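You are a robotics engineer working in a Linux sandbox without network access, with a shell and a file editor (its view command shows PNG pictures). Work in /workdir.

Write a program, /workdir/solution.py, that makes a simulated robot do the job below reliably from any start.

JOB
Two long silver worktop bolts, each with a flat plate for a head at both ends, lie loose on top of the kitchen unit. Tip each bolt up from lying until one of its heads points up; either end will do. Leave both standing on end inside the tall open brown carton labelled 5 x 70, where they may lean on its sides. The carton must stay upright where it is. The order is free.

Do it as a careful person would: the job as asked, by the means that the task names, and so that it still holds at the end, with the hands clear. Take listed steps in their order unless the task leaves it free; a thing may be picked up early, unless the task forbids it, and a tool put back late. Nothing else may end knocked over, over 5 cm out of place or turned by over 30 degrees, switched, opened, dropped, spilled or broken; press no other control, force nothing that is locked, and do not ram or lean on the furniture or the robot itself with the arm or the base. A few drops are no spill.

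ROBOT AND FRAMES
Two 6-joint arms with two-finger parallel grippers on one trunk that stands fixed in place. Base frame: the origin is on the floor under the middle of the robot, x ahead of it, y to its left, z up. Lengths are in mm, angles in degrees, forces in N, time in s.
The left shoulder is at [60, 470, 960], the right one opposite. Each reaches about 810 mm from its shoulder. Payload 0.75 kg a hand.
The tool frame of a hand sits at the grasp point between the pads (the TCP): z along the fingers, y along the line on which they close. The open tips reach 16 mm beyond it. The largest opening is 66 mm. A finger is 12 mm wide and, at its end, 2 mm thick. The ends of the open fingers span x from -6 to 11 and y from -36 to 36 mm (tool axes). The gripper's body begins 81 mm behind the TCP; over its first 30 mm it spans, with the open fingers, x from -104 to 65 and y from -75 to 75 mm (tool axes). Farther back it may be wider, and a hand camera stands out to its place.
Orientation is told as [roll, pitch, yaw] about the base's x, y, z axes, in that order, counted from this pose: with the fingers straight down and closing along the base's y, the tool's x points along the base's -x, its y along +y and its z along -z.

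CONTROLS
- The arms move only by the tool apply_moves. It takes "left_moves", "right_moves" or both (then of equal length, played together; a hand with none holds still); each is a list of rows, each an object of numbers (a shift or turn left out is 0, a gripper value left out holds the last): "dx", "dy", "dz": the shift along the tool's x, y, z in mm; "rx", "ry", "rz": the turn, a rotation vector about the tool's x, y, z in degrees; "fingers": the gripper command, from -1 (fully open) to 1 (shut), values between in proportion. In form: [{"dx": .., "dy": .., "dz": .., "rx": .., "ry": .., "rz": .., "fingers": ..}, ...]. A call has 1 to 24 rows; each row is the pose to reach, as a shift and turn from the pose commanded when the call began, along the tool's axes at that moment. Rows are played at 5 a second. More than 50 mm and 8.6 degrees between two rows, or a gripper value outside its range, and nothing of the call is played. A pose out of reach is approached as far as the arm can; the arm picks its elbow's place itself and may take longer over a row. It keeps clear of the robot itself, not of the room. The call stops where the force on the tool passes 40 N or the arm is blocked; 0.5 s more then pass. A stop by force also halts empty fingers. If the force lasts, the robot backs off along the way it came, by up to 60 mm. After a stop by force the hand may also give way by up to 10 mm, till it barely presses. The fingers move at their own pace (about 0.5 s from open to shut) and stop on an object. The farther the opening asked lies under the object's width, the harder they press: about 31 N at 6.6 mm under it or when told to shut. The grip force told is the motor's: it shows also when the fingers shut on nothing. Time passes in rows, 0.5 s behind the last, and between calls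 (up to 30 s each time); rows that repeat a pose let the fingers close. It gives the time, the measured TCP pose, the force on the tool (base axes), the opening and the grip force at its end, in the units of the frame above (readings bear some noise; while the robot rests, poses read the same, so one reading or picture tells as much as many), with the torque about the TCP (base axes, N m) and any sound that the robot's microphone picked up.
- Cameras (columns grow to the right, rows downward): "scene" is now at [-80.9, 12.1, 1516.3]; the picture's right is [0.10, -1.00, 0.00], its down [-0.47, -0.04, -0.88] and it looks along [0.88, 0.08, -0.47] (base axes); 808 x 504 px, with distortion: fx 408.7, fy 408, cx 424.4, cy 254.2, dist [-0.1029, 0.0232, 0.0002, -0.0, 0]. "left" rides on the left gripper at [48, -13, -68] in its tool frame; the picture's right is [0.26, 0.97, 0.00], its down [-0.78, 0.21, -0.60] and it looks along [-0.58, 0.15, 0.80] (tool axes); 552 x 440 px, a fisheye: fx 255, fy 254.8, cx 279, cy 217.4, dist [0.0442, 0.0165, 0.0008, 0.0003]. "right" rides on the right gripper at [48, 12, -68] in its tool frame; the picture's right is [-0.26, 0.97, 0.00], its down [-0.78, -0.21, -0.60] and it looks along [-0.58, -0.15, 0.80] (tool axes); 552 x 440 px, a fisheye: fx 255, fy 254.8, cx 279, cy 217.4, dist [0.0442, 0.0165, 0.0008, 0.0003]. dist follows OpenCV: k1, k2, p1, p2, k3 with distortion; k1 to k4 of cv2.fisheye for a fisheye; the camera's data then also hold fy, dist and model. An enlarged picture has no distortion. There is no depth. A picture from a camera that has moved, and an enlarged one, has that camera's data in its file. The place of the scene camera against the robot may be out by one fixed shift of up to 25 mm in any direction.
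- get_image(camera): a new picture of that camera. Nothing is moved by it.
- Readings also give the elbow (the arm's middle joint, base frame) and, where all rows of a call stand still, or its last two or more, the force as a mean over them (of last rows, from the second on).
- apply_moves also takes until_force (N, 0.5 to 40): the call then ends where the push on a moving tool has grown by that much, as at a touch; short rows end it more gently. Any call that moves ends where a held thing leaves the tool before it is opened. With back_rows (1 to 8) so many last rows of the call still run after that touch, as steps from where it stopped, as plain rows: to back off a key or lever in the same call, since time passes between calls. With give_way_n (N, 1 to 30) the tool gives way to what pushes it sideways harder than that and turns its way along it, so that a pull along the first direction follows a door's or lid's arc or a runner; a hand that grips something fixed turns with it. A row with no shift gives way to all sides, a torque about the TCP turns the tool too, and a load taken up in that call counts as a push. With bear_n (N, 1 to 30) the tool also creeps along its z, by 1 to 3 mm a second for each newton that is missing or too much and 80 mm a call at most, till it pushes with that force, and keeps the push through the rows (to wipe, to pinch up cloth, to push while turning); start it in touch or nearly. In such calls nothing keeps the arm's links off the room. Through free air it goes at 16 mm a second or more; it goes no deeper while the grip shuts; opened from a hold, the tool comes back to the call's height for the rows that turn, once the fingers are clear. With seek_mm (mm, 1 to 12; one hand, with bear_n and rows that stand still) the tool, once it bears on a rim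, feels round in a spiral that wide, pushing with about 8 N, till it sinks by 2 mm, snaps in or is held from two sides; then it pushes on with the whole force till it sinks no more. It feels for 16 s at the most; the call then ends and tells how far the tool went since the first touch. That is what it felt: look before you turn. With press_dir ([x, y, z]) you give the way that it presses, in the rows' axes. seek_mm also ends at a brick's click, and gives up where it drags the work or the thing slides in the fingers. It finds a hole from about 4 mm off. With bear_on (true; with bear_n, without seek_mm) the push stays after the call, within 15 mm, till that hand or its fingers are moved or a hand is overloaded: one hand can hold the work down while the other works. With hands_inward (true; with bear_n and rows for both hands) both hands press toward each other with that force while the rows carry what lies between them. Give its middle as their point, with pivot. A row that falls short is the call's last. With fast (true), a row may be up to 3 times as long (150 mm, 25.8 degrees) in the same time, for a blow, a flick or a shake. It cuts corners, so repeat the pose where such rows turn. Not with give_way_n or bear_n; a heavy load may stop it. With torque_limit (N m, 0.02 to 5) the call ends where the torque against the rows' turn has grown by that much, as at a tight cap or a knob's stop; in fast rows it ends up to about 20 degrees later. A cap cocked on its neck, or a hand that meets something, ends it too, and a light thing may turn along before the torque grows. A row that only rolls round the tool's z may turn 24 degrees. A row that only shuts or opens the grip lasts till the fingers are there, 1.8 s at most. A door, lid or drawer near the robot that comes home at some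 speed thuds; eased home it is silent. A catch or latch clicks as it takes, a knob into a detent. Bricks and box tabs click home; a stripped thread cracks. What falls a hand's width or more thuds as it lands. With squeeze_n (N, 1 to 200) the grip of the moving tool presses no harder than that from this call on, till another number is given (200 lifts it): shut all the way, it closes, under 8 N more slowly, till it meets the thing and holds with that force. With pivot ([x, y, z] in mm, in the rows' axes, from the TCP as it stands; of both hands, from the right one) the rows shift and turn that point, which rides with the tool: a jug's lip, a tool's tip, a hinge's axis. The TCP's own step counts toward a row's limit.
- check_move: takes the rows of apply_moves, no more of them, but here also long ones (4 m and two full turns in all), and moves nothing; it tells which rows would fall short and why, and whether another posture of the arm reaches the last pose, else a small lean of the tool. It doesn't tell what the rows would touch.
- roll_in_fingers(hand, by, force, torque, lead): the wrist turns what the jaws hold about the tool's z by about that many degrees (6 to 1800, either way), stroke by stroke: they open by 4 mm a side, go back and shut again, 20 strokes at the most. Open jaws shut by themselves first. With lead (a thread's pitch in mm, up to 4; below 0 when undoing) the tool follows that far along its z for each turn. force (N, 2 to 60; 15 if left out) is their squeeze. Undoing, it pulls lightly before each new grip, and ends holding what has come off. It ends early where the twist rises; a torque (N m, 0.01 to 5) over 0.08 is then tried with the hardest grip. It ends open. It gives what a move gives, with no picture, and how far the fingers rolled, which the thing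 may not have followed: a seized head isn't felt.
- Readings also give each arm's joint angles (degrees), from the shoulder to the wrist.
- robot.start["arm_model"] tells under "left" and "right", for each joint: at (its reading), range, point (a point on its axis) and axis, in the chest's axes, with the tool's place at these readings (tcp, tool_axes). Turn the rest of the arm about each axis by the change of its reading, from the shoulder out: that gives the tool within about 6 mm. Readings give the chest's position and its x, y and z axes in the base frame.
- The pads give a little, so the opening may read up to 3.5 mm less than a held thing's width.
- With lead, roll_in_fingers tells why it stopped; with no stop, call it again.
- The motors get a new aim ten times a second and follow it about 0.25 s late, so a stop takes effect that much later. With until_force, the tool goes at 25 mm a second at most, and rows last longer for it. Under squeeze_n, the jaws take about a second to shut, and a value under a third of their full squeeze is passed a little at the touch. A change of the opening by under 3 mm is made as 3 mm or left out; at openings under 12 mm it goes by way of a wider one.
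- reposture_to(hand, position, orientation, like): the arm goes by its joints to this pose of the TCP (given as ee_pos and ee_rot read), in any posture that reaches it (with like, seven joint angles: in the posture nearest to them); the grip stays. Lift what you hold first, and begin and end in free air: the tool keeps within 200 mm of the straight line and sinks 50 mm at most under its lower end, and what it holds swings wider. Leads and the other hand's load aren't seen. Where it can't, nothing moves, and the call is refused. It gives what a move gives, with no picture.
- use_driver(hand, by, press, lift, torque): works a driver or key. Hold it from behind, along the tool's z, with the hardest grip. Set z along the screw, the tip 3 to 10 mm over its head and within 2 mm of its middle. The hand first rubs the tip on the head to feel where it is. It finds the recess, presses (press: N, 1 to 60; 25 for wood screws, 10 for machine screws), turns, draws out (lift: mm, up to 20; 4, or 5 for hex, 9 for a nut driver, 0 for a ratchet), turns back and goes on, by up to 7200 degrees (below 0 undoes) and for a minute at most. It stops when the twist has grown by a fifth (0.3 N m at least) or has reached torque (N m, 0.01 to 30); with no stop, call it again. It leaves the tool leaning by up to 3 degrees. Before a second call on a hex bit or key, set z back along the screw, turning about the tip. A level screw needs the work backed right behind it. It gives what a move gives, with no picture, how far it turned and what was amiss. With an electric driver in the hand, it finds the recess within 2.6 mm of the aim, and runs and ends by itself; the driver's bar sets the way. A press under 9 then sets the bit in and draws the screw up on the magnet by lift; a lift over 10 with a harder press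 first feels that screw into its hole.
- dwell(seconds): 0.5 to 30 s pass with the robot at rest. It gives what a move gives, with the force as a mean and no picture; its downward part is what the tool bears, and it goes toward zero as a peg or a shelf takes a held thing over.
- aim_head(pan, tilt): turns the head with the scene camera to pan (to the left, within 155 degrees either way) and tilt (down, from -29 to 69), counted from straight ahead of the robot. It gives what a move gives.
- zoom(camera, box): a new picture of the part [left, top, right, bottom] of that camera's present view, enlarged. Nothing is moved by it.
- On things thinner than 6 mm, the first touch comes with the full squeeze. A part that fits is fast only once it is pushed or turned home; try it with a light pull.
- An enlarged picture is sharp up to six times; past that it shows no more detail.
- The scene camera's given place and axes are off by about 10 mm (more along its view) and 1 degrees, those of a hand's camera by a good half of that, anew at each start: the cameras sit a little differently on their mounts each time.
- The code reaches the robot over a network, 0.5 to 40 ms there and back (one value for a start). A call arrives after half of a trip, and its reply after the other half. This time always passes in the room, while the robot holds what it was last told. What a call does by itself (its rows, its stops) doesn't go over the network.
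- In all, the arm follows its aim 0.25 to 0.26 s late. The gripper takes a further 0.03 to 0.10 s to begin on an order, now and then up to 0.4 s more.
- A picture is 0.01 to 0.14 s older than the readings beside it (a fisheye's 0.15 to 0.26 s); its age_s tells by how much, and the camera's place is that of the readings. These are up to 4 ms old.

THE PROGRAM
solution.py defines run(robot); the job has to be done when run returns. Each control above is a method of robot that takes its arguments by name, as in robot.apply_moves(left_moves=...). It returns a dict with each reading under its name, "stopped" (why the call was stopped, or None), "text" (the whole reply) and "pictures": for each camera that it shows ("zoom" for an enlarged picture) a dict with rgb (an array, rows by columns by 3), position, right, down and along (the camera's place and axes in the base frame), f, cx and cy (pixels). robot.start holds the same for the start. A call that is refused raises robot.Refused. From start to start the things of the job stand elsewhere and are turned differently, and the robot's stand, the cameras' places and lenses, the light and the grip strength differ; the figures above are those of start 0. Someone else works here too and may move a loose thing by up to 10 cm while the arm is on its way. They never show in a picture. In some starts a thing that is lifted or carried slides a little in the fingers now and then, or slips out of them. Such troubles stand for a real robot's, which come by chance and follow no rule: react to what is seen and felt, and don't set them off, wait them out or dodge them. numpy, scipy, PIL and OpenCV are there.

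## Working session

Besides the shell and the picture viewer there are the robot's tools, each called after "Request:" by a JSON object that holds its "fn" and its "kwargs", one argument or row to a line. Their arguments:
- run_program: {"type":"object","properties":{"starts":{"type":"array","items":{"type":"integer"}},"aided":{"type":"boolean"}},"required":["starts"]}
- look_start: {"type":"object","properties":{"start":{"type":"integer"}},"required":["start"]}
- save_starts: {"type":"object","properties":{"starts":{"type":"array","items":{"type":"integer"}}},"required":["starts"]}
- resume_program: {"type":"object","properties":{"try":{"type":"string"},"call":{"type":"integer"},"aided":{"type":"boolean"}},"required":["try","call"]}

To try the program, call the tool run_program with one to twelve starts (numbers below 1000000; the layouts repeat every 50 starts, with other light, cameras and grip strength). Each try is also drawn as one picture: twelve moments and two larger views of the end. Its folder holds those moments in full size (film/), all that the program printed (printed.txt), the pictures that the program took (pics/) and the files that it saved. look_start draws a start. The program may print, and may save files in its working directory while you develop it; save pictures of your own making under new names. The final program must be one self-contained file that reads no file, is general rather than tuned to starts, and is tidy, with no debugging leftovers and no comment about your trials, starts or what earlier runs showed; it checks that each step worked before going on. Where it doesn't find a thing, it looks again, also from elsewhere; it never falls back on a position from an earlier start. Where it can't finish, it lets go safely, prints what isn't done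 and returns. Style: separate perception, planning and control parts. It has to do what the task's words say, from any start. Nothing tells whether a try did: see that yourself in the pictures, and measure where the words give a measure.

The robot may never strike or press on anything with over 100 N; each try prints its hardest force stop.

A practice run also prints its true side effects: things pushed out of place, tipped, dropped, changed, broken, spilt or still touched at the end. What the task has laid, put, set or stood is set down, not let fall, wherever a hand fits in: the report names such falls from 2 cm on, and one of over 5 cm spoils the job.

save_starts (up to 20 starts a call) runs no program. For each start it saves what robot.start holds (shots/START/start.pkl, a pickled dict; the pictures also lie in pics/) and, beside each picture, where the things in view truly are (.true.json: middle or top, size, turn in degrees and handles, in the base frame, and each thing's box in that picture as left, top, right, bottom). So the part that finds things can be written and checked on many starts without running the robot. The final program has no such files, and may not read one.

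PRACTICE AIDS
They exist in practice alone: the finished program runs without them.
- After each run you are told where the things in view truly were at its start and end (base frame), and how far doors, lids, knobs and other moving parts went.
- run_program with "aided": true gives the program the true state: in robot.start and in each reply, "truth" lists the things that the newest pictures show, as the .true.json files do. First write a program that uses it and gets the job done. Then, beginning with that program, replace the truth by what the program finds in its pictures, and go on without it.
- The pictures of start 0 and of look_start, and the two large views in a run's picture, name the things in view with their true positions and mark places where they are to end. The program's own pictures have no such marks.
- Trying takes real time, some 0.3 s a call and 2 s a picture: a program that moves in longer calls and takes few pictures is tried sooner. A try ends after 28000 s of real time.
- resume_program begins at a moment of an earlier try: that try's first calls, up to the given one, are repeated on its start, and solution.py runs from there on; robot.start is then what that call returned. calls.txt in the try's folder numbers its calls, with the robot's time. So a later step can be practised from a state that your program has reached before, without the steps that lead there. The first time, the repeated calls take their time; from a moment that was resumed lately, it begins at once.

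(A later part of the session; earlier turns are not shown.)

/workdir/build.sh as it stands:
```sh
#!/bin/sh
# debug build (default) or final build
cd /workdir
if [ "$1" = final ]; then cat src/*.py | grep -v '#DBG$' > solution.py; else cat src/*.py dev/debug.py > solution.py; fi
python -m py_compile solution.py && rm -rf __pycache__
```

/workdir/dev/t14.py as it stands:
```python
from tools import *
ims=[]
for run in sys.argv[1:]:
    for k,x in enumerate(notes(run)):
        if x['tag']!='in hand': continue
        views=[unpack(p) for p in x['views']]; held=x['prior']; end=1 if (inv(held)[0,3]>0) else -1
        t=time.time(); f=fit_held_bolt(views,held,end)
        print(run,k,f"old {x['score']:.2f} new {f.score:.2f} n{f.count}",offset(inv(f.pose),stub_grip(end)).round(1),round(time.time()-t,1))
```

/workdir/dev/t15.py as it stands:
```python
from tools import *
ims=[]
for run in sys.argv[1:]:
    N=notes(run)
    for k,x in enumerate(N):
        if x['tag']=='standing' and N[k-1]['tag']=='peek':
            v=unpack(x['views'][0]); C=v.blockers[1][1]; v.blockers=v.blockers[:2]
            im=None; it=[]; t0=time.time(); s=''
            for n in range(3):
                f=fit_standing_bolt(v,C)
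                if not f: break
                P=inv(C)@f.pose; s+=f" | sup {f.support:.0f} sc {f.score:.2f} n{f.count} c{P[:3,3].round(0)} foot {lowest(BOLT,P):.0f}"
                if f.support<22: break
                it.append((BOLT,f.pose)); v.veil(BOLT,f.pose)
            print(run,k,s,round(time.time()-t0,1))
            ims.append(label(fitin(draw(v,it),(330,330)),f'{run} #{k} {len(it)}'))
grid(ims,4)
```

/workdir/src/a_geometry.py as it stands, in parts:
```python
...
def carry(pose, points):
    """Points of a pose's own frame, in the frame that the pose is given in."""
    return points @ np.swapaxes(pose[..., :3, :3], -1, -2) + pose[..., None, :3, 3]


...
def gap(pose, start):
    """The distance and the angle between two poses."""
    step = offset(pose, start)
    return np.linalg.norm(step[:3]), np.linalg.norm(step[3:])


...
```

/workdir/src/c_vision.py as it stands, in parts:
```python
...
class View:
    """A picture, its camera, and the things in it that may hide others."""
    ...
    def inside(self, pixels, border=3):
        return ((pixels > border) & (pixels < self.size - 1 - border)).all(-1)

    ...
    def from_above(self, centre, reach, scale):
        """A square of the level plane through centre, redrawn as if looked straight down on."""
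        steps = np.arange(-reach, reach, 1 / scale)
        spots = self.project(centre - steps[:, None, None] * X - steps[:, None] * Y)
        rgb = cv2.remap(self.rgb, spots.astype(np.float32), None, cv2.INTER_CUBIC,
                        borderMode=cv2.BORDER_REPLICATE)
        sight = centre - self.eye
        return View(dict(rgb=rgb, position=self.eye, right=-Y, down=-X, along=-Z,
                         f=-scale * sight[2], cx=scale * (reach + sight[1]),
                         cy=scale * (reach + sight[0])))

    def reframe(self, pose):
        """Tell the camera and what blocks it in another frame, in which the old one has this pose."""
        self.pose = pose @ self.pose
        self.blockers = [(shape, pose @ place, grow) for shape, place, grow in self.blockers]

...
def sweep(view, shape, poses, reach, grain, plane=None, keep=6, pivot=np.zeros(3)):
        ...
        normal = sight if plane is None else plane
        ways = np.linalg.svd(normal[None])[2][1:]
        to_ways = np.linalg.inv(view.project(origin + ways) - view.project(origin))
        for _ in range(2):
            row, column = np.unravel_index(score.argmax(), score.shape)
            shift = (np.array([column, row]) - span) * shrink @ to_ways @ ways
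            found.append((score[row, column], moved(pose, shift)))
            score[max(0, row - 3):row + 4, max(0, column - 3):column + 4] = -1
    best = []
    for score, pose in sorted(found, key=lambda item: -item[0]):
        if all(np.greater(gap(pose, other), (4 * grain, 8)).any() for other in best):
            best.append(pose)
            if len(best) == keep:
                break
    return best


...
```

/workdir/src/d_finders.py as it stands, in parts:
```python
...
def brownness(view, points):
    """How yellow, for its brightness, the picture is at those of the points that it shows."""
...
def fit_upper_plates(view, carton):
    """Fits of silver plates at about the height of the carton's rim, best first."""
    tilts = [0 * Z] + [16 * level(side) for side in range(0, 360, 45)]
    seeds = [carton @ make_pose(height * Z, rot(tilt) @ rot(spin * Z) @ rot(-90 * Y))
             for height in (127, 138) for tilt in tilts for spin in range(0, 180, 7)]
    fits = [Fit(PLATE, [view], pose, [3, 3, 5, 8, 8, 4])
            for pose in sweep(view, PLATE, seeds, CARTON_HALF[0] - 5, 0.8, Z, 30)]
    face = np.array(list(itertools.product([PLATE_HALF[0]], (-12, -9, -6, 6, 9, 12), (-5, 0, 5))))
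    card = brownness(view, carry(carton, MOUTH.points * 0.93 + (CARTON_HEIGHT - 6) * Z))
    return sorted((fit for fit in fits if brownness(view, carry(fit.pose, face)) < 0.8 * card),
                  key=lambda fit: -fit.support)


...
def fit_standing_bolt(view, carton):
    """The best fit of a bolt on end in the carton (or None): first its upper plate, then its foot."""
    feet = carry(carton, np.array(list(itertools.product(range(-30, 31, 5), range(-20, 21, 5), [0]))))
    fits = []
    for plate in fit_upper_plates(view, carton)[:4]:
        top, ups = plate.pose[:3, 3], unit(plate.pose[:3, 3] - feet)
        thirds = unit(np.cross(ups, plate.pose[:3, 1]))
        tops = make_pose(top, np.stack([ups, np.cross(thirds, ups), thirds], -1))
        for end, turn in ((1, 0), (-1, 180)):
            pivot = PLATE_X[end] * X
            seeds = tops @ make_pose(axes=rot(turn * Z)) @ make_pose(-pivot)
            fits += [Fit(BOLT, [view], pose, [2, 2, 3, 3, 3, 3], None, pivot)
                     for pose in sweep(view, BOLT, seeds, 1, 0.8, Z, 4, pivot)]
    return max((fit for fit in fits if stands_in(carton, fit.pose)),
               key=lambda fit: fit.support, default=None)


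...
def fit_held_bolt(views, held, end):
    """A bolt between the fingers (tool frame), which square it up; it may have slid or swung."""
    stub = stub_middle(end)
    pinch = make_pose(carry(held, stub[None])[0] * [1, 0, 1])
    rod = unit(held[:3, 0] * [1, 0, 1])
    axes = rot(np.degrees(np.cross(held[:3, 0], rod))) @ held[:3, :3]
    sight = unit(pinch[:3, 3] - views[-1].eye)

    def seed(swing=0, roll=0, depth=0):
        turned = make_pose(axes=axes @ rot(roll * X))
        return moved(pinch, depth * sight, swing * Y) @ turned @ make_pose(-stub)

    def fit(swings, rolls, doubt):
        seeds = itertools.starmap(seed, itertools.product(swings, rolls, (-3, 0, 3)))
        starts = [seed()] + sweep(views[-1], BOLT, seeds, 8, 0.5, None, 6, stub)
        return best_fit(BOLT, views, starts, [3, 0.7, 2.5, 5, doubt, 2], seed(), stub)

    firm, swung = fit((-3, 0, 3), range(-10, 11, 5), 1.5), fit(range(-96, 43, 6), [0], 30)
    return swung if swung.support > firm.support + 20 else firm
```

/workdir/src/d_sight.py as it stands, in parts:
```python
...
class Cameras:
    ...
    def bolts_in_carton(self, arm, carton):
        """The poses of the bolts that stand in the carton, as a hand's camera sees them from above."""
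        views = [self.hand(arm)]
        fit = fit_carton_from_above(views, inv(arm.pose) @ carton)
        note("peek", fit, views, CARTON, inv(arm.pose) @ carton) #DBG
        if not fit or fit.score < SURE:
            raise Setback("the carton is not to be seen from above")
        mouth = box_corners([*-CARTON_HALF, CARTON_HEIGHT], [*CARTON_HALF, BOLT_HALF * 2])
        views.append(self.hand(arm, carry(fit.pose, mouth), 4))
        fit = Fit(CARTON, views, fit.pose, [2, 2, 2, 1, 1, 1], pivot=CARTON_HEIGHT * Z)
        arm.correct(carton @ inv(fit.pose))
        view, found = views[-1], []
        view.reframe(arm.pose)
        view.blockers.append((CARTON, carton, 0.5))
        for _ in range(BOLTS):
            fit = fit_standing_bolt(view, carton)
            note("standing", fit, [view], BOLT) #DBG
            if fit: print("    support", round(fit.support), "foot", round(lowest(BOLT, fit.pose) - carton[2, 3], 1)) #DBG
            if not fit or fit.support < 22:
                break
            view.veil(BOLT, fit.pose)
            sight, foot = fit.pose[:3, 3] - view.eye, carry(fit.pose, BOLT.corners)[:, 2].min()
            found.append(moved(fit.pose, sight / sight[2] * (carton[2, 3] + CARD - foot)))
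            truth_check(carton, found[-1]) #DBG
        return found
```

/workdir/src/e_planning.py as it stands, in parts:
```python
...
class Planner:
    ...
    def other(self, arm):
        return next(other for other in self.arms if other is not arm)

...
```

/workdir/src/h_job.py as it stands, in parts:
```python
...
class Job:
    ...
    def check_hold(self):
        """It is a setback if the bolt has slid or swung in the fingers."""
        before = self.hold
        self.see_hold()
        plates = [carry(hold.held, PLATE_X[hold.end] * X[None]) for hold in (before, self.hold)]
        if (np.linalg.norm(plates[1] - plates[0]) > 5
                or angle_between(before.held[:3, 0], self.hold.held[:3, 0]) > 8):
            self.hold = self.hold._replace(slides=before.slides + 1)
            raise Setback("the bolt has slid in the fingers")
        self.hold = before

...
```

View /workdir/dbg/m.png

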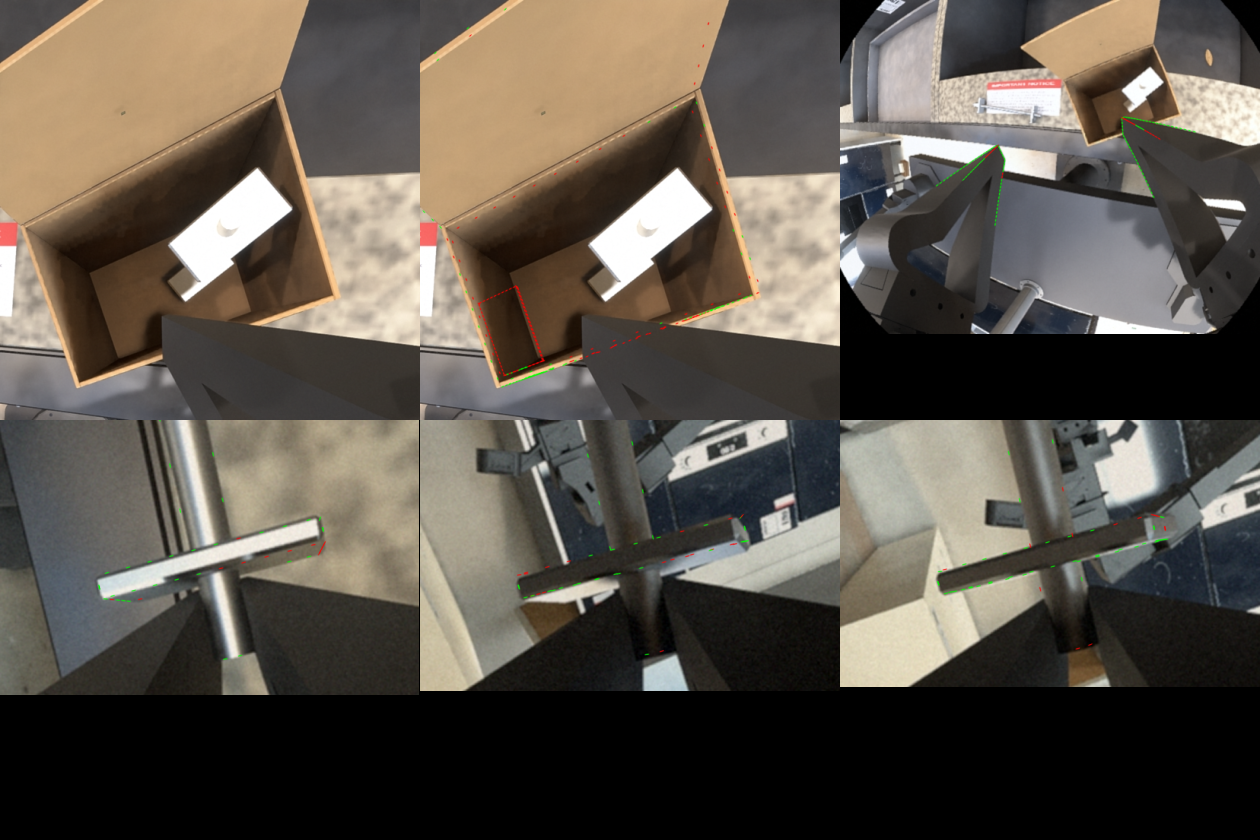

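```bash
cd /workdir; python - <<'E'
p='src/c_vision.py'; s=open(p).read()
s=s.replace('''        return View(dict(rgb=rgb, position=self.eye, right=-Y, down=-X, along=-Z,
                         f=-scale * sight[2], cx=scale * (reach + sight[1]),
                         cy=scale * (reach + sight[0])))''','''        view = View(dict(rgb=rgb, position=self.eye, right=-Y, down=-X, along=-Z,
                         f=-scale * sight[2], cx=scale * (reach + sight[1]),
                         cy=scale * (reach + sight[0])))
        view.blockers = list(self.blockers)
        view.veiled[~self.inside(spots)] = 1
        return view''')
open(p,'w').write(s)
p='src/d_finders.py'; s=open(p).read()
s=s.replace('''    return sorted((fit for fit in fits if brownness(view, carry(fit.pose, face)) < 0.8 * card),
                  key=lambda fit: -fit.support)
''','''    best = []
    for fit in sorted(fits, key=lambda fit: -fit.support):
        if (brownness(view, carry(fit.pose, face)) < 0.8 * card
                and sum(gap(fit.pose, other.pose)[0] < 12 for other in best) < 2):
            best.append(fit)
    return best
''')
s=s.replace("fit_upper_plates(view, carton)[:4]","fit_upper_plates(view, carton)[:5]").replace("CARTON_HALF[0] - 5, 0.8, Z, 30)","CARTON_HALF[0], 0.8, Z, 40)")
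s=s.replace("range(-10, 11, 5), 1.5)","range(-10, 11, 5), 0.3)").replace("fit((-3, 0, 3), range","fit([0], range")
open(p,'w').write(s)
p='src/d_sight.py'; s=open(p).read()
s=s.replace('''        view, found = views[-1], []
        view.reframe(arm.pose)
''','''        views[-1].reframe(arm.pose)
        view, found = views[-1].from_above(carton[:3, 3] + 135 * Z, 55, 4.5), []
''').replace("fit.support < 22","fit.support < 26")
open(p,'w').write(s)
p='src/h_job.py'; s=open(p).read()
s=s.replace("self.hold.held[:3, 0]) > 8):","self.hold.held[:3, 0]) > 12):")
open(p,'w').write(s)
E
cd dev; sed -i 's/f.support<22/f.support<26/; s/^            im=None;/            v=v if v.size[0]==v.size[1] else v.from_above(C[:3,3]+135*Z,55,4.5); im=None;/' t15.py; python t15.py 012_start0 012_start2 012_start3 012_start4 012_start5 012_start6 011_start1 011_start3| cut -c1-170;  python t14.py 012_start6 | cut -c1-80; python t9.py 2>&1 | tail -5
```

```text
012_start0 45  | sup 56 sc 0.67 n132 c[-17.  -7.  75.] foot -0 | sup 4 sc 0.32 n54 c[-26. -19.  79.] foot 4 7.0
012_start0 86  | sup 36 sc 0.69 n75 c[-1. -8. 74.] foot 1 | sup 30 sc 0.71 n57 c[-22.   1.  77.] foot 2 9.5
012_start2 34  | sup 52 sc 0.71 n110 c[17.  3. 82.] foot 7 2.9
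012_start2 51  | sup 52 sc 0.69 n115 c[18.  1. 80.] foot 4 | sup -19 sc 0.15 n130 c[-1. 19. 68.] foot -2 6.6
012_start2 78  | sup 58 sc 0.65 n148 c[ 5. 10. 74.] foot 1 | sup 16 sc 0.39 n133 c[-18. -13.  79.] foot 4 7.5
012_start3 29  | sup 53 sc 0.73 n108 c[-18. -10.  77.] foot 3 | sup 0 sc 0.25 n38 c[-22. -14.  79.] foot 5 7.3
012_start3 90  | sup 60 sc 0.69 n137 c[ 8. -6. 71.] foot -2 | sup 61 sc 0.73 n126 c[19. 11. 83.] foot 8 | sup 6 sc 0.33 n103 c[  3. -22.  87.] foot 17 10.0
012_start4 29  | sup 48 sc 0.76 n90 c[-19.  -3.  78.] foot 5 | sup -10 sc 0.16 n80 c[-19.  10.  78.] foot 4 7.2
012_start4 41  | sup 58 sc 0.78 n105 c[-13. -11.  81.] foot 6 | sup -9 sc 0.10 n51 c[-28.   7.  67.] foot -5 7.6
012_start4 59  | sup 50 sc 0.78 n87 c[-20.  -2.  73.] foot -0 6.3
012_start4 91  | sup 63 sc 0.76 n121 c[  2. -14.  70.] foot -4 | sup 41 sc 0.68 n92 c[ 20. -18.  86.] foot 12 10.4
012_start5 29  | sup 55 sc 0.75 n108 c[-24.  -3.  72.] foot -3 | sup -3 sc 0.25 n103 c[-15. -24.  77.] foot 5 6.2
012_start5 58  | sup 62 sc 0.83 n103 c[ 10. -10.  77.] foot 2 | sup 41 sc 0.58 n124 c[-22.  -1.  77.] foot 3 | sup 13 sc 0.49 n44 c[ 25. -22.  76.] foot 1 10.5
012_start6 34  | sup 47 sc 0.68 n104 c[26. -9. 74.] foot -1 | sup 4 sc 0.32 n40 c[33.  3. 78.] foot 3 5.5
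012_start6 91  | sup 57 sc 0.71 n122 c[26. -9. 87.] foot 12 | sup 56 sc 0.64 n150 c[-27.  -4.  88.] foot 13 | sup 19 sc 0.50 n70 c[ 28. -17.  72.] foot -3 11.0
011_start1 29  | sup 88 sc 0.78 n168 c[20. -2. 79.] foot 5 5.7
011_start1 65  | sup 90 sc 0.76 n177 c[-5. -5. 73.] foot 1 | sup 6 sc 0.33 n81 c[ 13. -13.  80.] foot 7 6.7
011_start1 80  | sup 67 sc 0.70 n152 c[-3. -8. 79.] foot 7 | sup 27 sc 0.62 n66 c[25. -5. 74.] foot -1 | sup 4 sc 0.34 n38 c[23. -1. 77.] foot 4 9.5
011_start1 94  | sup 50 sc 0.68 n113 c[-4. -7. 74.] foot 2 | sup 20 sc 0.52 n71 c[26. -6. 76.] foot 1 6.3
011_start1 108  | sup 85 sc 0.76 n167 c[ -4. -11.  73.] foot 1 | sup 26 sc 0.57 n75 c[28. -7. 82.] foot 7 6.4
011_start3 29  | sup 57 sc 0.78 n102 c[-19. -11.  70.] foot -5 | sup -3 sc 0.26 n129 c[24. -6. 77.] foot 2 7.0
012_start6 9 old 0.70 new 0.66 n138 [-0.5  0.2 -2.1 -0.2  0.5  0.1] 0.9
012_start6 10 old 0.70 new 0.64 n139 [-0.4 -0.2 -2.9  3.   4.8 -0.5] 0.9
012_start6 15 old 0.68 new 0.60 n139 [-0.4 -0.5 -0.9  4.2  4.8 -0.2] 0.9
012_start6 20 old 0.70 new 0.63 n139 [-0.3  0.3 -2.2  0.5  4.8 -0.7] 0.9
012_start6 52 old 0.70 new 0.66 n121 [-0.1 -0.4 -1.7  1.4 -0.2  0.6] 0.7
012_start6 53 old 0.73 new 0.61 n135 [-0.1 -0.4 -1.4  3.8  4.8  0.4] 0.7
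012_start6 55 old 0.69 new 0.69 n137 [-0.5 -1.1 -2.6  6.4 -2.9  0.1] 0.7
012_start6 60 old 0.64 new 0.65 n137 [-0.6 -1.8 -2.3 10.  -2.8  0.1] 0.7
012_start6 62 old 0.76 new 0.63 n146 [-0.8 -2.  -0.1  9.4  5.   0.9] 0.7
012_start6 67 old 0.68 new 0.68 n149 [-1.7 -2.5 -0.4 10.7  5.   1.3] 0.7
012_start6 72 old 0.68 new 0.67 n149 [-1.7 -1.5 -1.6  8.4  5.   0.9] 0.7
012_start6 77 old 0.68 new 0.68 n134 [-1.7 -0.5 -2.5  4.2  5.   0.4] 0.7
     [-3.8 -1.2 -0.8 -0.4 -0.5  1. ] 0.67 199 [0.34, 0.28] 1.4
     [ 3.6 -1.7 -0.8 -0.9 -0.4  0.4] 0.73 182 [0.27, 0.27] 1.4
008_start9 guess [  64.   -8.   14.    2.    1. -173.] fit [-16.7  14.5  10.9   0.2  -1.4  -0.8] 0.57 2.3
     [ 3.6  1.7  2.4 -0.6 -0.7 -1.4] 0.66 179 [0.34, 0.33] 1.4
     [ 0.3 -0.5  0.4  0.1 -0.7 -0.9] 0.71 173 [0.23, 0.19] 1.4
```

```bash
cd /workdir; ./build.sh; cat > dev/brief.sh <<'E'
#!/bin/sh
# brief.sh run s1 s2 ...
r=$1; shift
for s in "$@"; do echo "== $s"; grep  'pick\|pinch\|Setback\|deliver\|placing\|support\|foot miss\|slipped' /workdir/runs/${r}_start$s/log.txt | cut -c1-100 | tr '\n' ';' | sed 's/pinch miss: out, up, aside/pm/g; s/foot miss/fm/g; s/  */ /g; s/pick/\npick/g; s/\[ /[/g; s/ \]/]/g'; echo; done
E
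chmod +x dev/brief.sh
```

```text
(no output)
```

Request:
{"fn": "run_program", "kwargs": {
  "starts": [7,8,9,10,11,12,13,14],
  "aided": true
}}

```text
start 7: the program ran to its end; ended at 227 s after 155 calls; force stops 0; side effects: none; picture: runs/013_start7/film.png
truly, at the start (base frame, mm): worktop bolt middle [459.0, -184.0, 953.0], turned 102.0 degrees; open box of five by seventy screws middle [474.0, -1.0, 1047.0], turned 87.0 degrees; worktop bolt middle [495.0, 168.0, 953.0], turned 102.0 degrees; brass screw middle [470.0, -312.0, 949.0], turned -90.0 degrees
truly, at the end (base frame, mm): worktop bolt middle [484.0, -26.0, 1021.0], turned 164.0 degrees; open box of five by seventy screws middle [474.0, -1.0, 1047.0], turned 87.0 degrees; worktop bolt middle [487.0, 25.0, 1021.0], turned 27.0 degrees; brass screw middle [470.0, -312.0, 949.0], turned -90.0 degrees
truly, parts that move: east base cupboard right door turns from 0 (shut) to 100 (open) degrees: 0 at the start, 0 to 0 on the way, 0 at the end; east base cupboard left door turns from 0 (shut) to 100 (open) degrees: 0 at the start, 0 to 0 on the way, 0 at the end
t227 Both bolts stand in the carton.

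start 8: the program ran to its end; ended at 385 s after 279 calls; force stops 5, the hardest at 52 N; side effects: none; picture: runs/013_start8/film.png
truly, at the start (base frame, mm): worktop bolt middle [432.0, -193.0, 953.0], turned -53.0 degrees; open box of five by seventy screws middle [416.0, 22.0, 1047.0], turned -90.0 degrees; worktop bolt middle [445.0, 184.0, 953.0], turned 79.0 degrees; brass screw middle [420.0, -401.0, 949.0], turned -90.0 degrees
truly, at the end (base frame, mm): worktop bolt middle [432.0, -193.0, 953.0], turned -53.0 degrees; open box of five by seventy screws middle [416.0, 22.0, 1047.0], turned -90.0 degrees; worktop bolt middle [405.0, 4.0, 1021.0], turned -150.0 degrees; brass screw middle [420.0, -401.0, 949.0], turned -90.0 degrees
truly, parts that move: east base cupboard left door turns from 0 (shut) to 100 (open) degrees: 0 at the start, 0 to 0 on the way, 0 at the end
t158 Setback: the bolt is not where it was.
t194 Setback: the left arm stopped short: stopped in row 8 (left hand): the force on the tool passed its limit at 4
t223 Setback: the left arm stopped short: stopped in row 3 (left hand): the force on the tool passed its limit at 5
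t247 Setback: the left arm stopped short: stopped in row 5 (left hand): the force on the tool passed its limit at 4
t269 Setback: the bolt is not where it was.
t292 Setback: the bolt is not where it was.
t314 Setback: the bolt is not where it was.
t331 Setback: the bolt is not where it was.
t353 Setback: the left arm stopped short: stopped in row 4 (left hand): the force on the tool passed its limit at 4
t378 Setback: the left arm stopped short: stopped in row 3 (left hand): the force on the tool passed its limit at 4
t385 Not done: 1 of 2 bolts are seen standing in the carton.

start 9: the program ran to its end; ended at 234 s after 155 calls; force stops 0; side effects: none; picture: runs/013_start9/film.png
truly, at the start (base frame, mm): worktop bolt middle [425.0, -268.0, 953.0], turned -55.0 degrees; open box of five by seventy screws middle [444.0, -105.0, 1047.0], turned -111.0 degrees; worktop bolt middle [436.0, 107.0, 953.0], turned 129.0 degrees; brass screw middle [420.0, -371.0, 949.0], turned -90.0 degrees; hob unit top drawer middle [517.0, 592.0, 817.0], slid to 0.0 (shut 0.0, open 400.0)
truly, at the end (base frame, mm): worktop bolt middle [429.0, -125.0, 1021.0], turned 178.0 degrees; open box of five by seventy screws middle [444.0, -105.0, 1047.0], turned -111.0 degrees; worktop bolt middle [433.0, -81.0, 1021.0], turned 158.0 degrees; brass screw middle [420.0, -371.0, 949.0], turned -90.0 degrees; hob unit top drawer middle [517.0, 592.0, 817.0], slid to 0.0 (shut 0.0, open 400.0)
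truly, parts that move: hob unit top drawer slides from 0 (shut) to 400 (open) mm: 0 at the start, 0 to 0 on the way, 0 at the end; east base cupboard right door turns from 0 (shut) to 100 (open) degrees: 0 at the start, 0 to 0 on the way, 0 at the end
t234 Both bolts stand in the carton.

start 10: the program ran to its end; ended at 164 s after 115 calls; force stops 0; side effects: none; picture: runs/013_start10/film.png
truly, at the start (base frame, mm): worktop bolt middle [367.0, -161.0, 953.0], turned -55.0 degrees; open box of five by seventy screws middle [382.0, 11.0, 1047.0], turned 44.0 degrees; worktop bolt middle [385.0, 169.0, 953.0], turned -121.0 degrees; brass screw middle [370.0, -317.0, 949.0], turned -90.0 degrees
truly, at the end (base frame, mm): worktop bolt middle [406.0, 18.0, 1021.0], turned -11.0 degrees; open box of five by seventy screws middle [382.0, 11.0, 1047.0], turned 44.0 degrees; worktop bolt middle [385.0, 169.0, 953.0], turned -121.0 degrees; brass screw middle [370.0, -317.0, 949.0], turned -90.0 degrees
truly, parts that move: east base cupboard right door turns from 0 (shut) to 100 (open) degrees: 0 at the start, 0 to 0 on the way, 0 at the end
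t31 Setback: the bolt is not where it was.
t164 Both bolts stand in the carton.

start 11: the program ran to its end; ended at 296 s after 200 calls; force stops 0; side effects: none; picture: runs/013_start11/film.png
truly, at the start (base frame, mm): worktop bolt middle [380.0, -382.0, 953.0], turned -86.0 degrees; open box of five by seventy screws middle [391.0, -232.0, 1047.0], turned 143.0 degrees; worktop bolt middle [401.0, -24.0, 953.0], turned 74.0 degrees; brass screw middle [370.0, -515.0, 949.0], turned -90.0 degrees; hob unit top drawer middle [467.0, 642.0, 817.0], slid to 0.0 (shut 0.0, open 400.0)
truly, at the end (base frame, mm): worktop bolt middle [346.0, -351.0, 953.0], turned -90.0 degrees; open box of five by seventy screws middle [391.0, -232.0, 1047.0], turned 143.0 degrees; worktop bolt middle [401.0, -24.0, 953.0], turned 74.0 degrees; brass screw middle [370.0, -515.0, 949.0], turned -90.0 degrees; hob unit top drawer middle [467.0, 642.0, 817.0], slid to 0.0 (shut 0.0, open 400.0)
truly, parts that move: hob unit top drawer slides from 0 (shut) to 400 (open) mm: 0 at the start, 0 to 0 on the way, 0 at the end; east base cupboard right door turns from 0 (shut) to 100 (open) degrees: 0 at the start, 0 to 0 on the way, 0 at the end
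t31 Setback: the bolt is not where it was.
t84 Setback: the carton is not where it was.
t108 Setback: the carton is not where it was.
t133 Setback: the carton is not where it was.
t157 Setback: the carton is not where it was.
t181 Setback: the carton is not where it was.
t205 Setback: the carton is not where it was.
t229 Setback: the carton is not where it was.
t253 Setback: the carton is not where it was.
t277 Setback: the carton is not where it was.
t296 Not done: 0 of 2 bolts are seen standing in the carton.

start 12: the program ran to its end; ended at 330 s after 228 calls; force stops 0; side effects: none; picture: runs/013_start12/film.png
truly, at the start (base frame, mm): worktop bolt middle [440.0, -186.0, 953.0], turned -109.0 degrees; open box of five by seventy screws middle [432.0, 42.0, 1047.0], turned 34.0 degrees; worktop bolt middle [421.0, 207.0, 953.0], turned 115.0 degrees; brass screw middle [420.0, -386.0, 949.0], turned -90.0 degrees
truly, at the end (base frame, mm): worktop bolt middle [457.0, 47.0, 1021.0], turned -31.0 degrees; open box of five by seventy screws middle [431.0, 42.0, 1047.0], turned 34.0 degrees; worktop bolt middle [421.0, 23.0, 1021.0], turned 91.0 degrees; brass screw middle [420.0, -386.0, 949.0], turned -90.0 degrees
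truly, parts that move: east base cupboard right door turns from 0 (shut) to 100 (open) degrees: 0 at the start, 0 to 0 on the way, 0 at the end
t32 Setback: the bolt is not where it was.
t330 Both bolts stand in the carton.

start 13: the program ran to its end; ended at 291 s after 206 calls; force stops 0; side effects: none; picture: runs/013_start13/film.png
truly, at the start (base frame, mm): worktop bolt middle [428.0, -118.0, 953.0], turned 98.0 degrees; open box of five by seventy screws middle [413.0, 33.0, 1048.0], turned -63.0 degrees; worktop bolt middle [419.0, 225.0, 953.0], turned 76.0 degrees
truly, at the end (base frame, mm): worktop bolt middle [415.0, 10.0, 1022.0], turned 40.0 degrees; open box of five by seventy screws middle [413.0, 33.0, 1048.0], turned -63.0 degrees; worktop bolt middle [395.0, 46.0, 1022.0], turned 170.0 degrees; brass screw middle [420.0, -289.0, 949.0], turned -90.0 degrees
truly, parts that move: east base cupboard left door turns from 0 (shut) to 100 (open) degrees: 0 at the start, 0 to 0 on the way, 0 at the end; east base cupboard right door turns from 0 (shut) to 100 (open) degrees: 0 at the start, 0 to 0 on the way, 0 at the end
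t31 Setback: the bolt is not where it was.
t291 Both bolts stand in the carton.

start 14: the program ran to its end; ended at 262 s after 171 calls; force stops 0; side effects: none; picture: runs/013_start14/film.png
truly, at the start (base frame, mm): worktop bolt middle [448.0, -198.0, 953.0], turned 96.0 degrees; open box of five by seventy screws middle [413.0, -37.0, 1048.0], turned 114.0 degrees; worktop bolt middle [429.0, 107.0, 953.0], turned 52.0 degrees; brass screw middle [420.0, -342.0, 949.0], turned -90.0 degrees
truly, at the end (base frame, mm): worktop bolt middle [431.0, -57.0, 1021.0], turned -178.0 degrees; open box of five by seventy screws middle [413.0, -36.0, 1048.0], turned 114.0 degrees; worktop bolt middle [415.0, -12.0, 1022.0], turned 44.0 degrees; brass screw middle [420.0, -342.0, 949.0], turned -90.0 degrees
truly, parts that move: east base cupboard right door turns from 0 (shut) to 100 (open) degrees: 0 at the start, 0 to 0 on the way, 0 at the end; east base cupboard left door turns from 0 (shut) to 100 (open) degrees: 0 at the start, 0 to 0 on the way, 0 at the end
t229 Setback: DEBUG count fell short
t262 Both bolts stand in the carton.
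```

```bash
cd /workdir; grep -v 'in hand\|register\|held' runs/013_start8/log.txt | sed -n '28,75p' | cut -c1-120; echo; tail -12 runs/013_start10/log.txt | cut -c1-120; echo; sed -n '18,32p' runs/013_start11/log.txt | cut -c1-120
```

```text
#29 c78 t108 standing 0.72 n151 
    support 70 foot -0.5
   vs truth: centre [ 1.7 -0.4  0.1] tilt 81.7 92
#30 c78 t108 standing 0.45 n78 
    support 16 foot 7.5
#31 c81 t122 carton again 0.89 n212 [-0.2  0.2  0.  -0.3 -0.3 -0.1]
#32 c85 t126 lying 0.53 n95 
pick left -1 -0.06 [0. 0. 0.]
#33 c88 t132 before hand 0.45 n268 [-23.9 -11.4   2.3  -2.6  -3.1   0.7]
#34 c90 t134 lying 0.57 n94 
#35 c93 t136 before hand 0.40 n191 [-3.7  4.1 -1.3  0.3  2.5 -0.4]
#36 c97 t140 before hand 0.49 n176 [ 0.7  5.9 -6.2 -0.1  2.8 -0.1]
#37 c101 t144 before hand 0.46 n175 [ 1.8 -1.1 -3.6  0.2  1.8 -0.3]
pinch miss: out, up, aside [ 5.4  8.7 -6.7]
#38 c105 t148 before hand 0.47 n160 [ 2.  -1.2 -5.1 -0.7  3.1 -0.2]
#39 c109 t152 before hand 0.55 n153 [-2.3  0.3 -1.   0.4  0.1 -0.6]
pinch miss: out, up, aside [-1.3  7.6 -1.3]
#40 c115 t158 before hand 0.38 n163 [ 1.5 -0.7  0.5  0.2  0.8 -0. ]
Setback: the bolt is not where it was.
#41 c119 t166 carton again 0.89 n212 [ 0.1  0.  -0.1 -0.3 -0.3  0. ]
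#42 c123 t170 lying 0.51 n106 
pick left -1 -0.27 [0. 5. 0.]
#43 c126 t176 before hand 0.52 n346 [ 7.   5.  16.7 -2.4 -4.7  1.7]
#44 c128 t178 lying 0.51 n106 
#45 c131 t180 before hand 0.55 n171 [-4.7 -2.1 -1.4  0.   0.1 -0.3]
#46 c134 t182 before hand 0.48 n168 [ 6.4  1.1  6.   0.2 -0.3 -1.1]
#47 c138 t186 before hand 0.45 n174 [-0.   6.4 -3.7 -0.2  0.9  1.3]
pinch miss: out, up, aside [ 11.5  15.4 -11.2]
#48 c143 t191 before hand 0.42 n149 [ 0.6 -1.8 -0.4  0.4 -0.  -0.7]
   t 193.5 [443.4 210.7 963. ] 
Setback: the left arm stopped short: stopped in row 8 (left hand): the force on the tool passed its limit at 44 N (the r
#49 c148 t201 carton again 0.89 n212 [-0.  -0.   0.  -0.3 -0.3  0. ]
#50 c152 t205 lying 0.52 n106 
pick left -1 -0.36 [0. 0. 0.]
#51 c155 t211 before hand 0.52 n292 [-2.9 -4.4 17.3 -0.7 -2.3  1.6]
#52 c157 t213 lying 0.50 n107 
#53 c160 t215 before hand 0.51 n219 [-9.1  2.3 -2.4  0.3 -0.3 -0.3]
#54 c166 t222 before hand 0.46 n178 [-0.8 -1.4 -5.6  0.8  0.3  0.2]
   t 223.1 [448.8 211.9 963.4] 
Setback: the left arm stopped short: stopped in row 3 (left hand): the force on the tool passed its limit at 52 N (the r
#55 c171 t231 carton again 0.89 n212 [ 0.   0.  -0.  -0.3 -0.3 -0. ]
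#56 c175 t235 lying 0.51 n107 
pick left -1 -0.42 [ 0.  0. -9.]
#57 c178 t240 before hand 0.57 n358 [ 5.4  1.8 18.6 -2.9 -2.   0.4]
#58 c180 t242 lying 0.53 n96 
#59 c183 t245 before hand 0.42 n177 [ 2.8  4.8 -2.3 -1.7  0.5  0.6]
   t 246.9 [457.3 207.2 963.7] 
Setback: the left arm stopped short: stopped in row 5 (left hand): the force on the tool passed its limit at 43 N (the r

   foot miss [ 4.  -2.1  2.3]
   foot miss [ 4.  -2.1  2.3]
lookout right -0.95
#39 c110 t147 peek 0.78 n194 [-0.5  0.1  1.2  0.6  0.   0.4]
#40 c111 t147 standing 0.69 n111 
    support 50 foot -1.1
   vs truth: centre [-0.2  0.   0.5] tilt 85.2 89
#41 c111 t147 standing 0.59 n80 
    support 29 foot -2.9
   vs truth: centre [-24.  -14.6  -3. ] tilt 70.0 89
#42 c115 t164 carton again 0.83 n174 [ 0.1 -0.   0.1  0.5  0.3  0.1]
Both bolts stand in the carton.

#14 c51 t66 before hand 0.69 n190 [ 0.6 -0.4 -0.3  0.1 -0.1 -0.1]
pinch miss: out, up, aside [-1.5 -0.6 -2. ]
opening 4.8
#15 c55 t71 in hand 0.69 n158 [ 0.4  2.  -2.4 -1.   0.   0.6]
held [-1.7  0.  -2.1 -0.4  0.2  0.5]
deliver right -0.73 -inf
#16 c59 t79 in hand 0.62 n158 [-0.3 -0.   0.1 -1.2  0.1 -0.5]
held [-2.   0.3 -1.8 -1.7  0.1  0.5]
#17 c62 t81 register 0.50 n130 
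#18 c65 t84 register 0.00 n0 
Setback: the carton is not where it was.
#19 c67 t86 carton again 0.11 n54 [0.3 0.2 1.2 0.2 0.1 0. ]
#20 c72 t94 carton 0.83 n183 
#21 c74 t97 carton 0.84 n183 
deliver right -0.83 -inf
```

View /workdir/runs/013_start8/film.png

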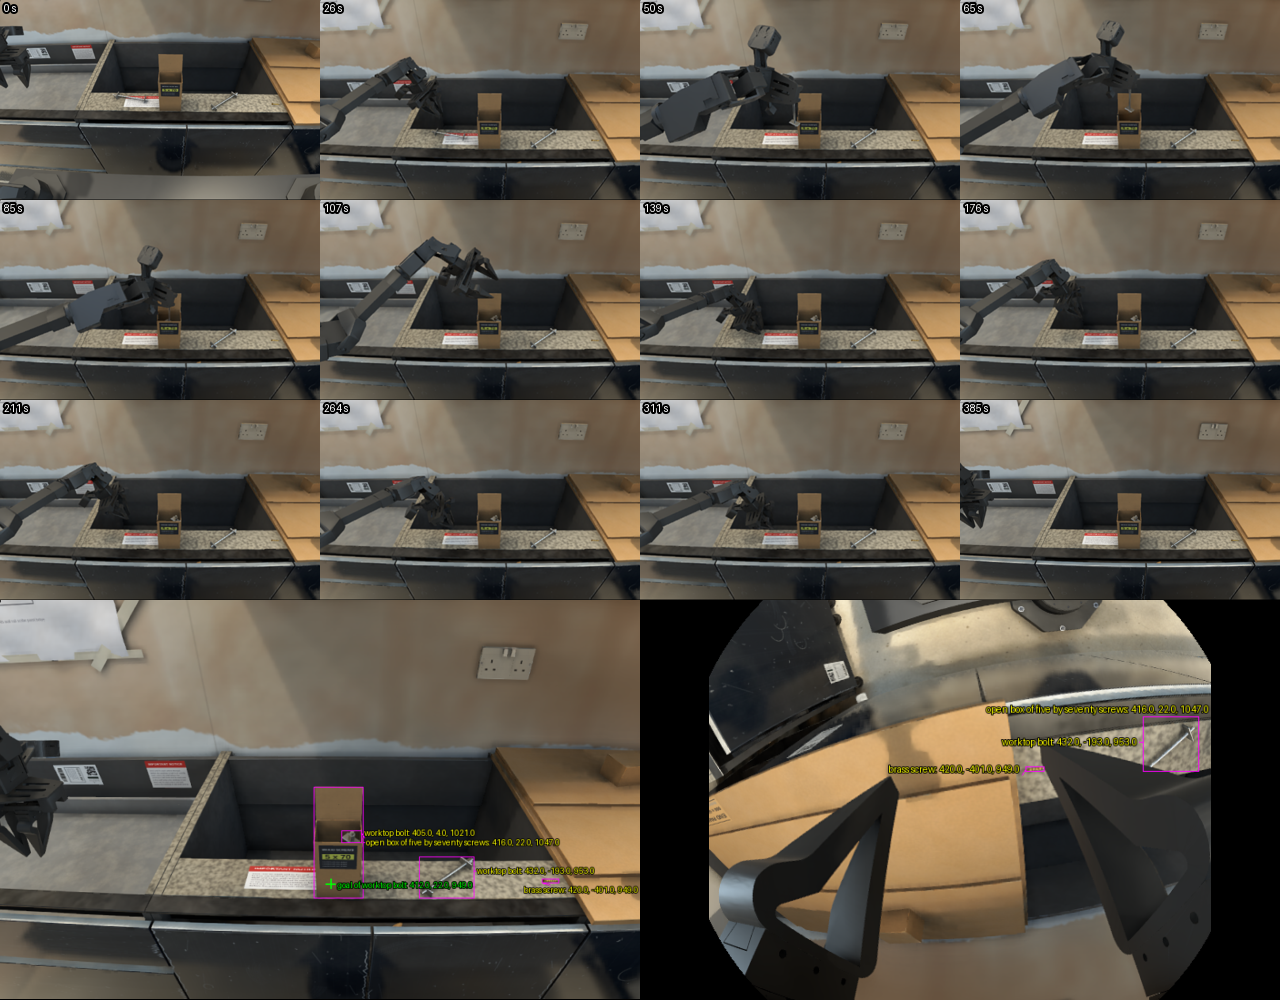

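```bash
cd /workdir && wc -l src/*.py dev/*.py && cat build.sh
```

```text
   146 src/a_geometry.py
   172 src/b_shapes.py
   238 src/c_vision.py
   145 src/d_finders.py
   194 src/d_sight.py
   311 src/e_planning.py
   120 src/f_control.py
   338 src/h_job.py
    44 dev/base0.py
    32 dev/debug.py
    20 dev/exp1.py
    12 dev/exp2.py
    39 dev/exp3.py
    47 dev/exp4.py
    25 dev/exp4run.py
    18 dev/exp5run.py
    74 dev/exp6run.py
    19 dev/kin0.py
    63 dev/lib0.py
     9 dev/mont.py
     9 dev/peeks.py
    10 dev/show.py
    12 dev/t1.py
    38 dev/t10.py
     6 dev/t11.py
    13 dev/t12.py
    10 dev/t13.py
     5 dev/t13b.py
     9 dev/t14.py
    17 dev/t15.py
    31 dev/t2.py
    34 dev/t3.py
    22 dev/t4.py
    33 dev/t5.py
    23 dev/t6.py
    26 dev/t6b.py
    29 dev/t7.py
    14 dev/t8.py
    17 dev/t9.py
    15 dev/t9b.py
    10 dev/t9c.py
    40 dev/tools.py
    16 dev/trace.py
  2505 total
#!/bin/sh
# debug build (default) or final build
cd /workdir
if [ "$1" = final ]; then cat src/*.py | grep -v '#DBG$' > solution.py; else cat src/*.py dev/debug.py > solution.py; fi
python -m py_compile solution.py && rm -rf __pycache__
```

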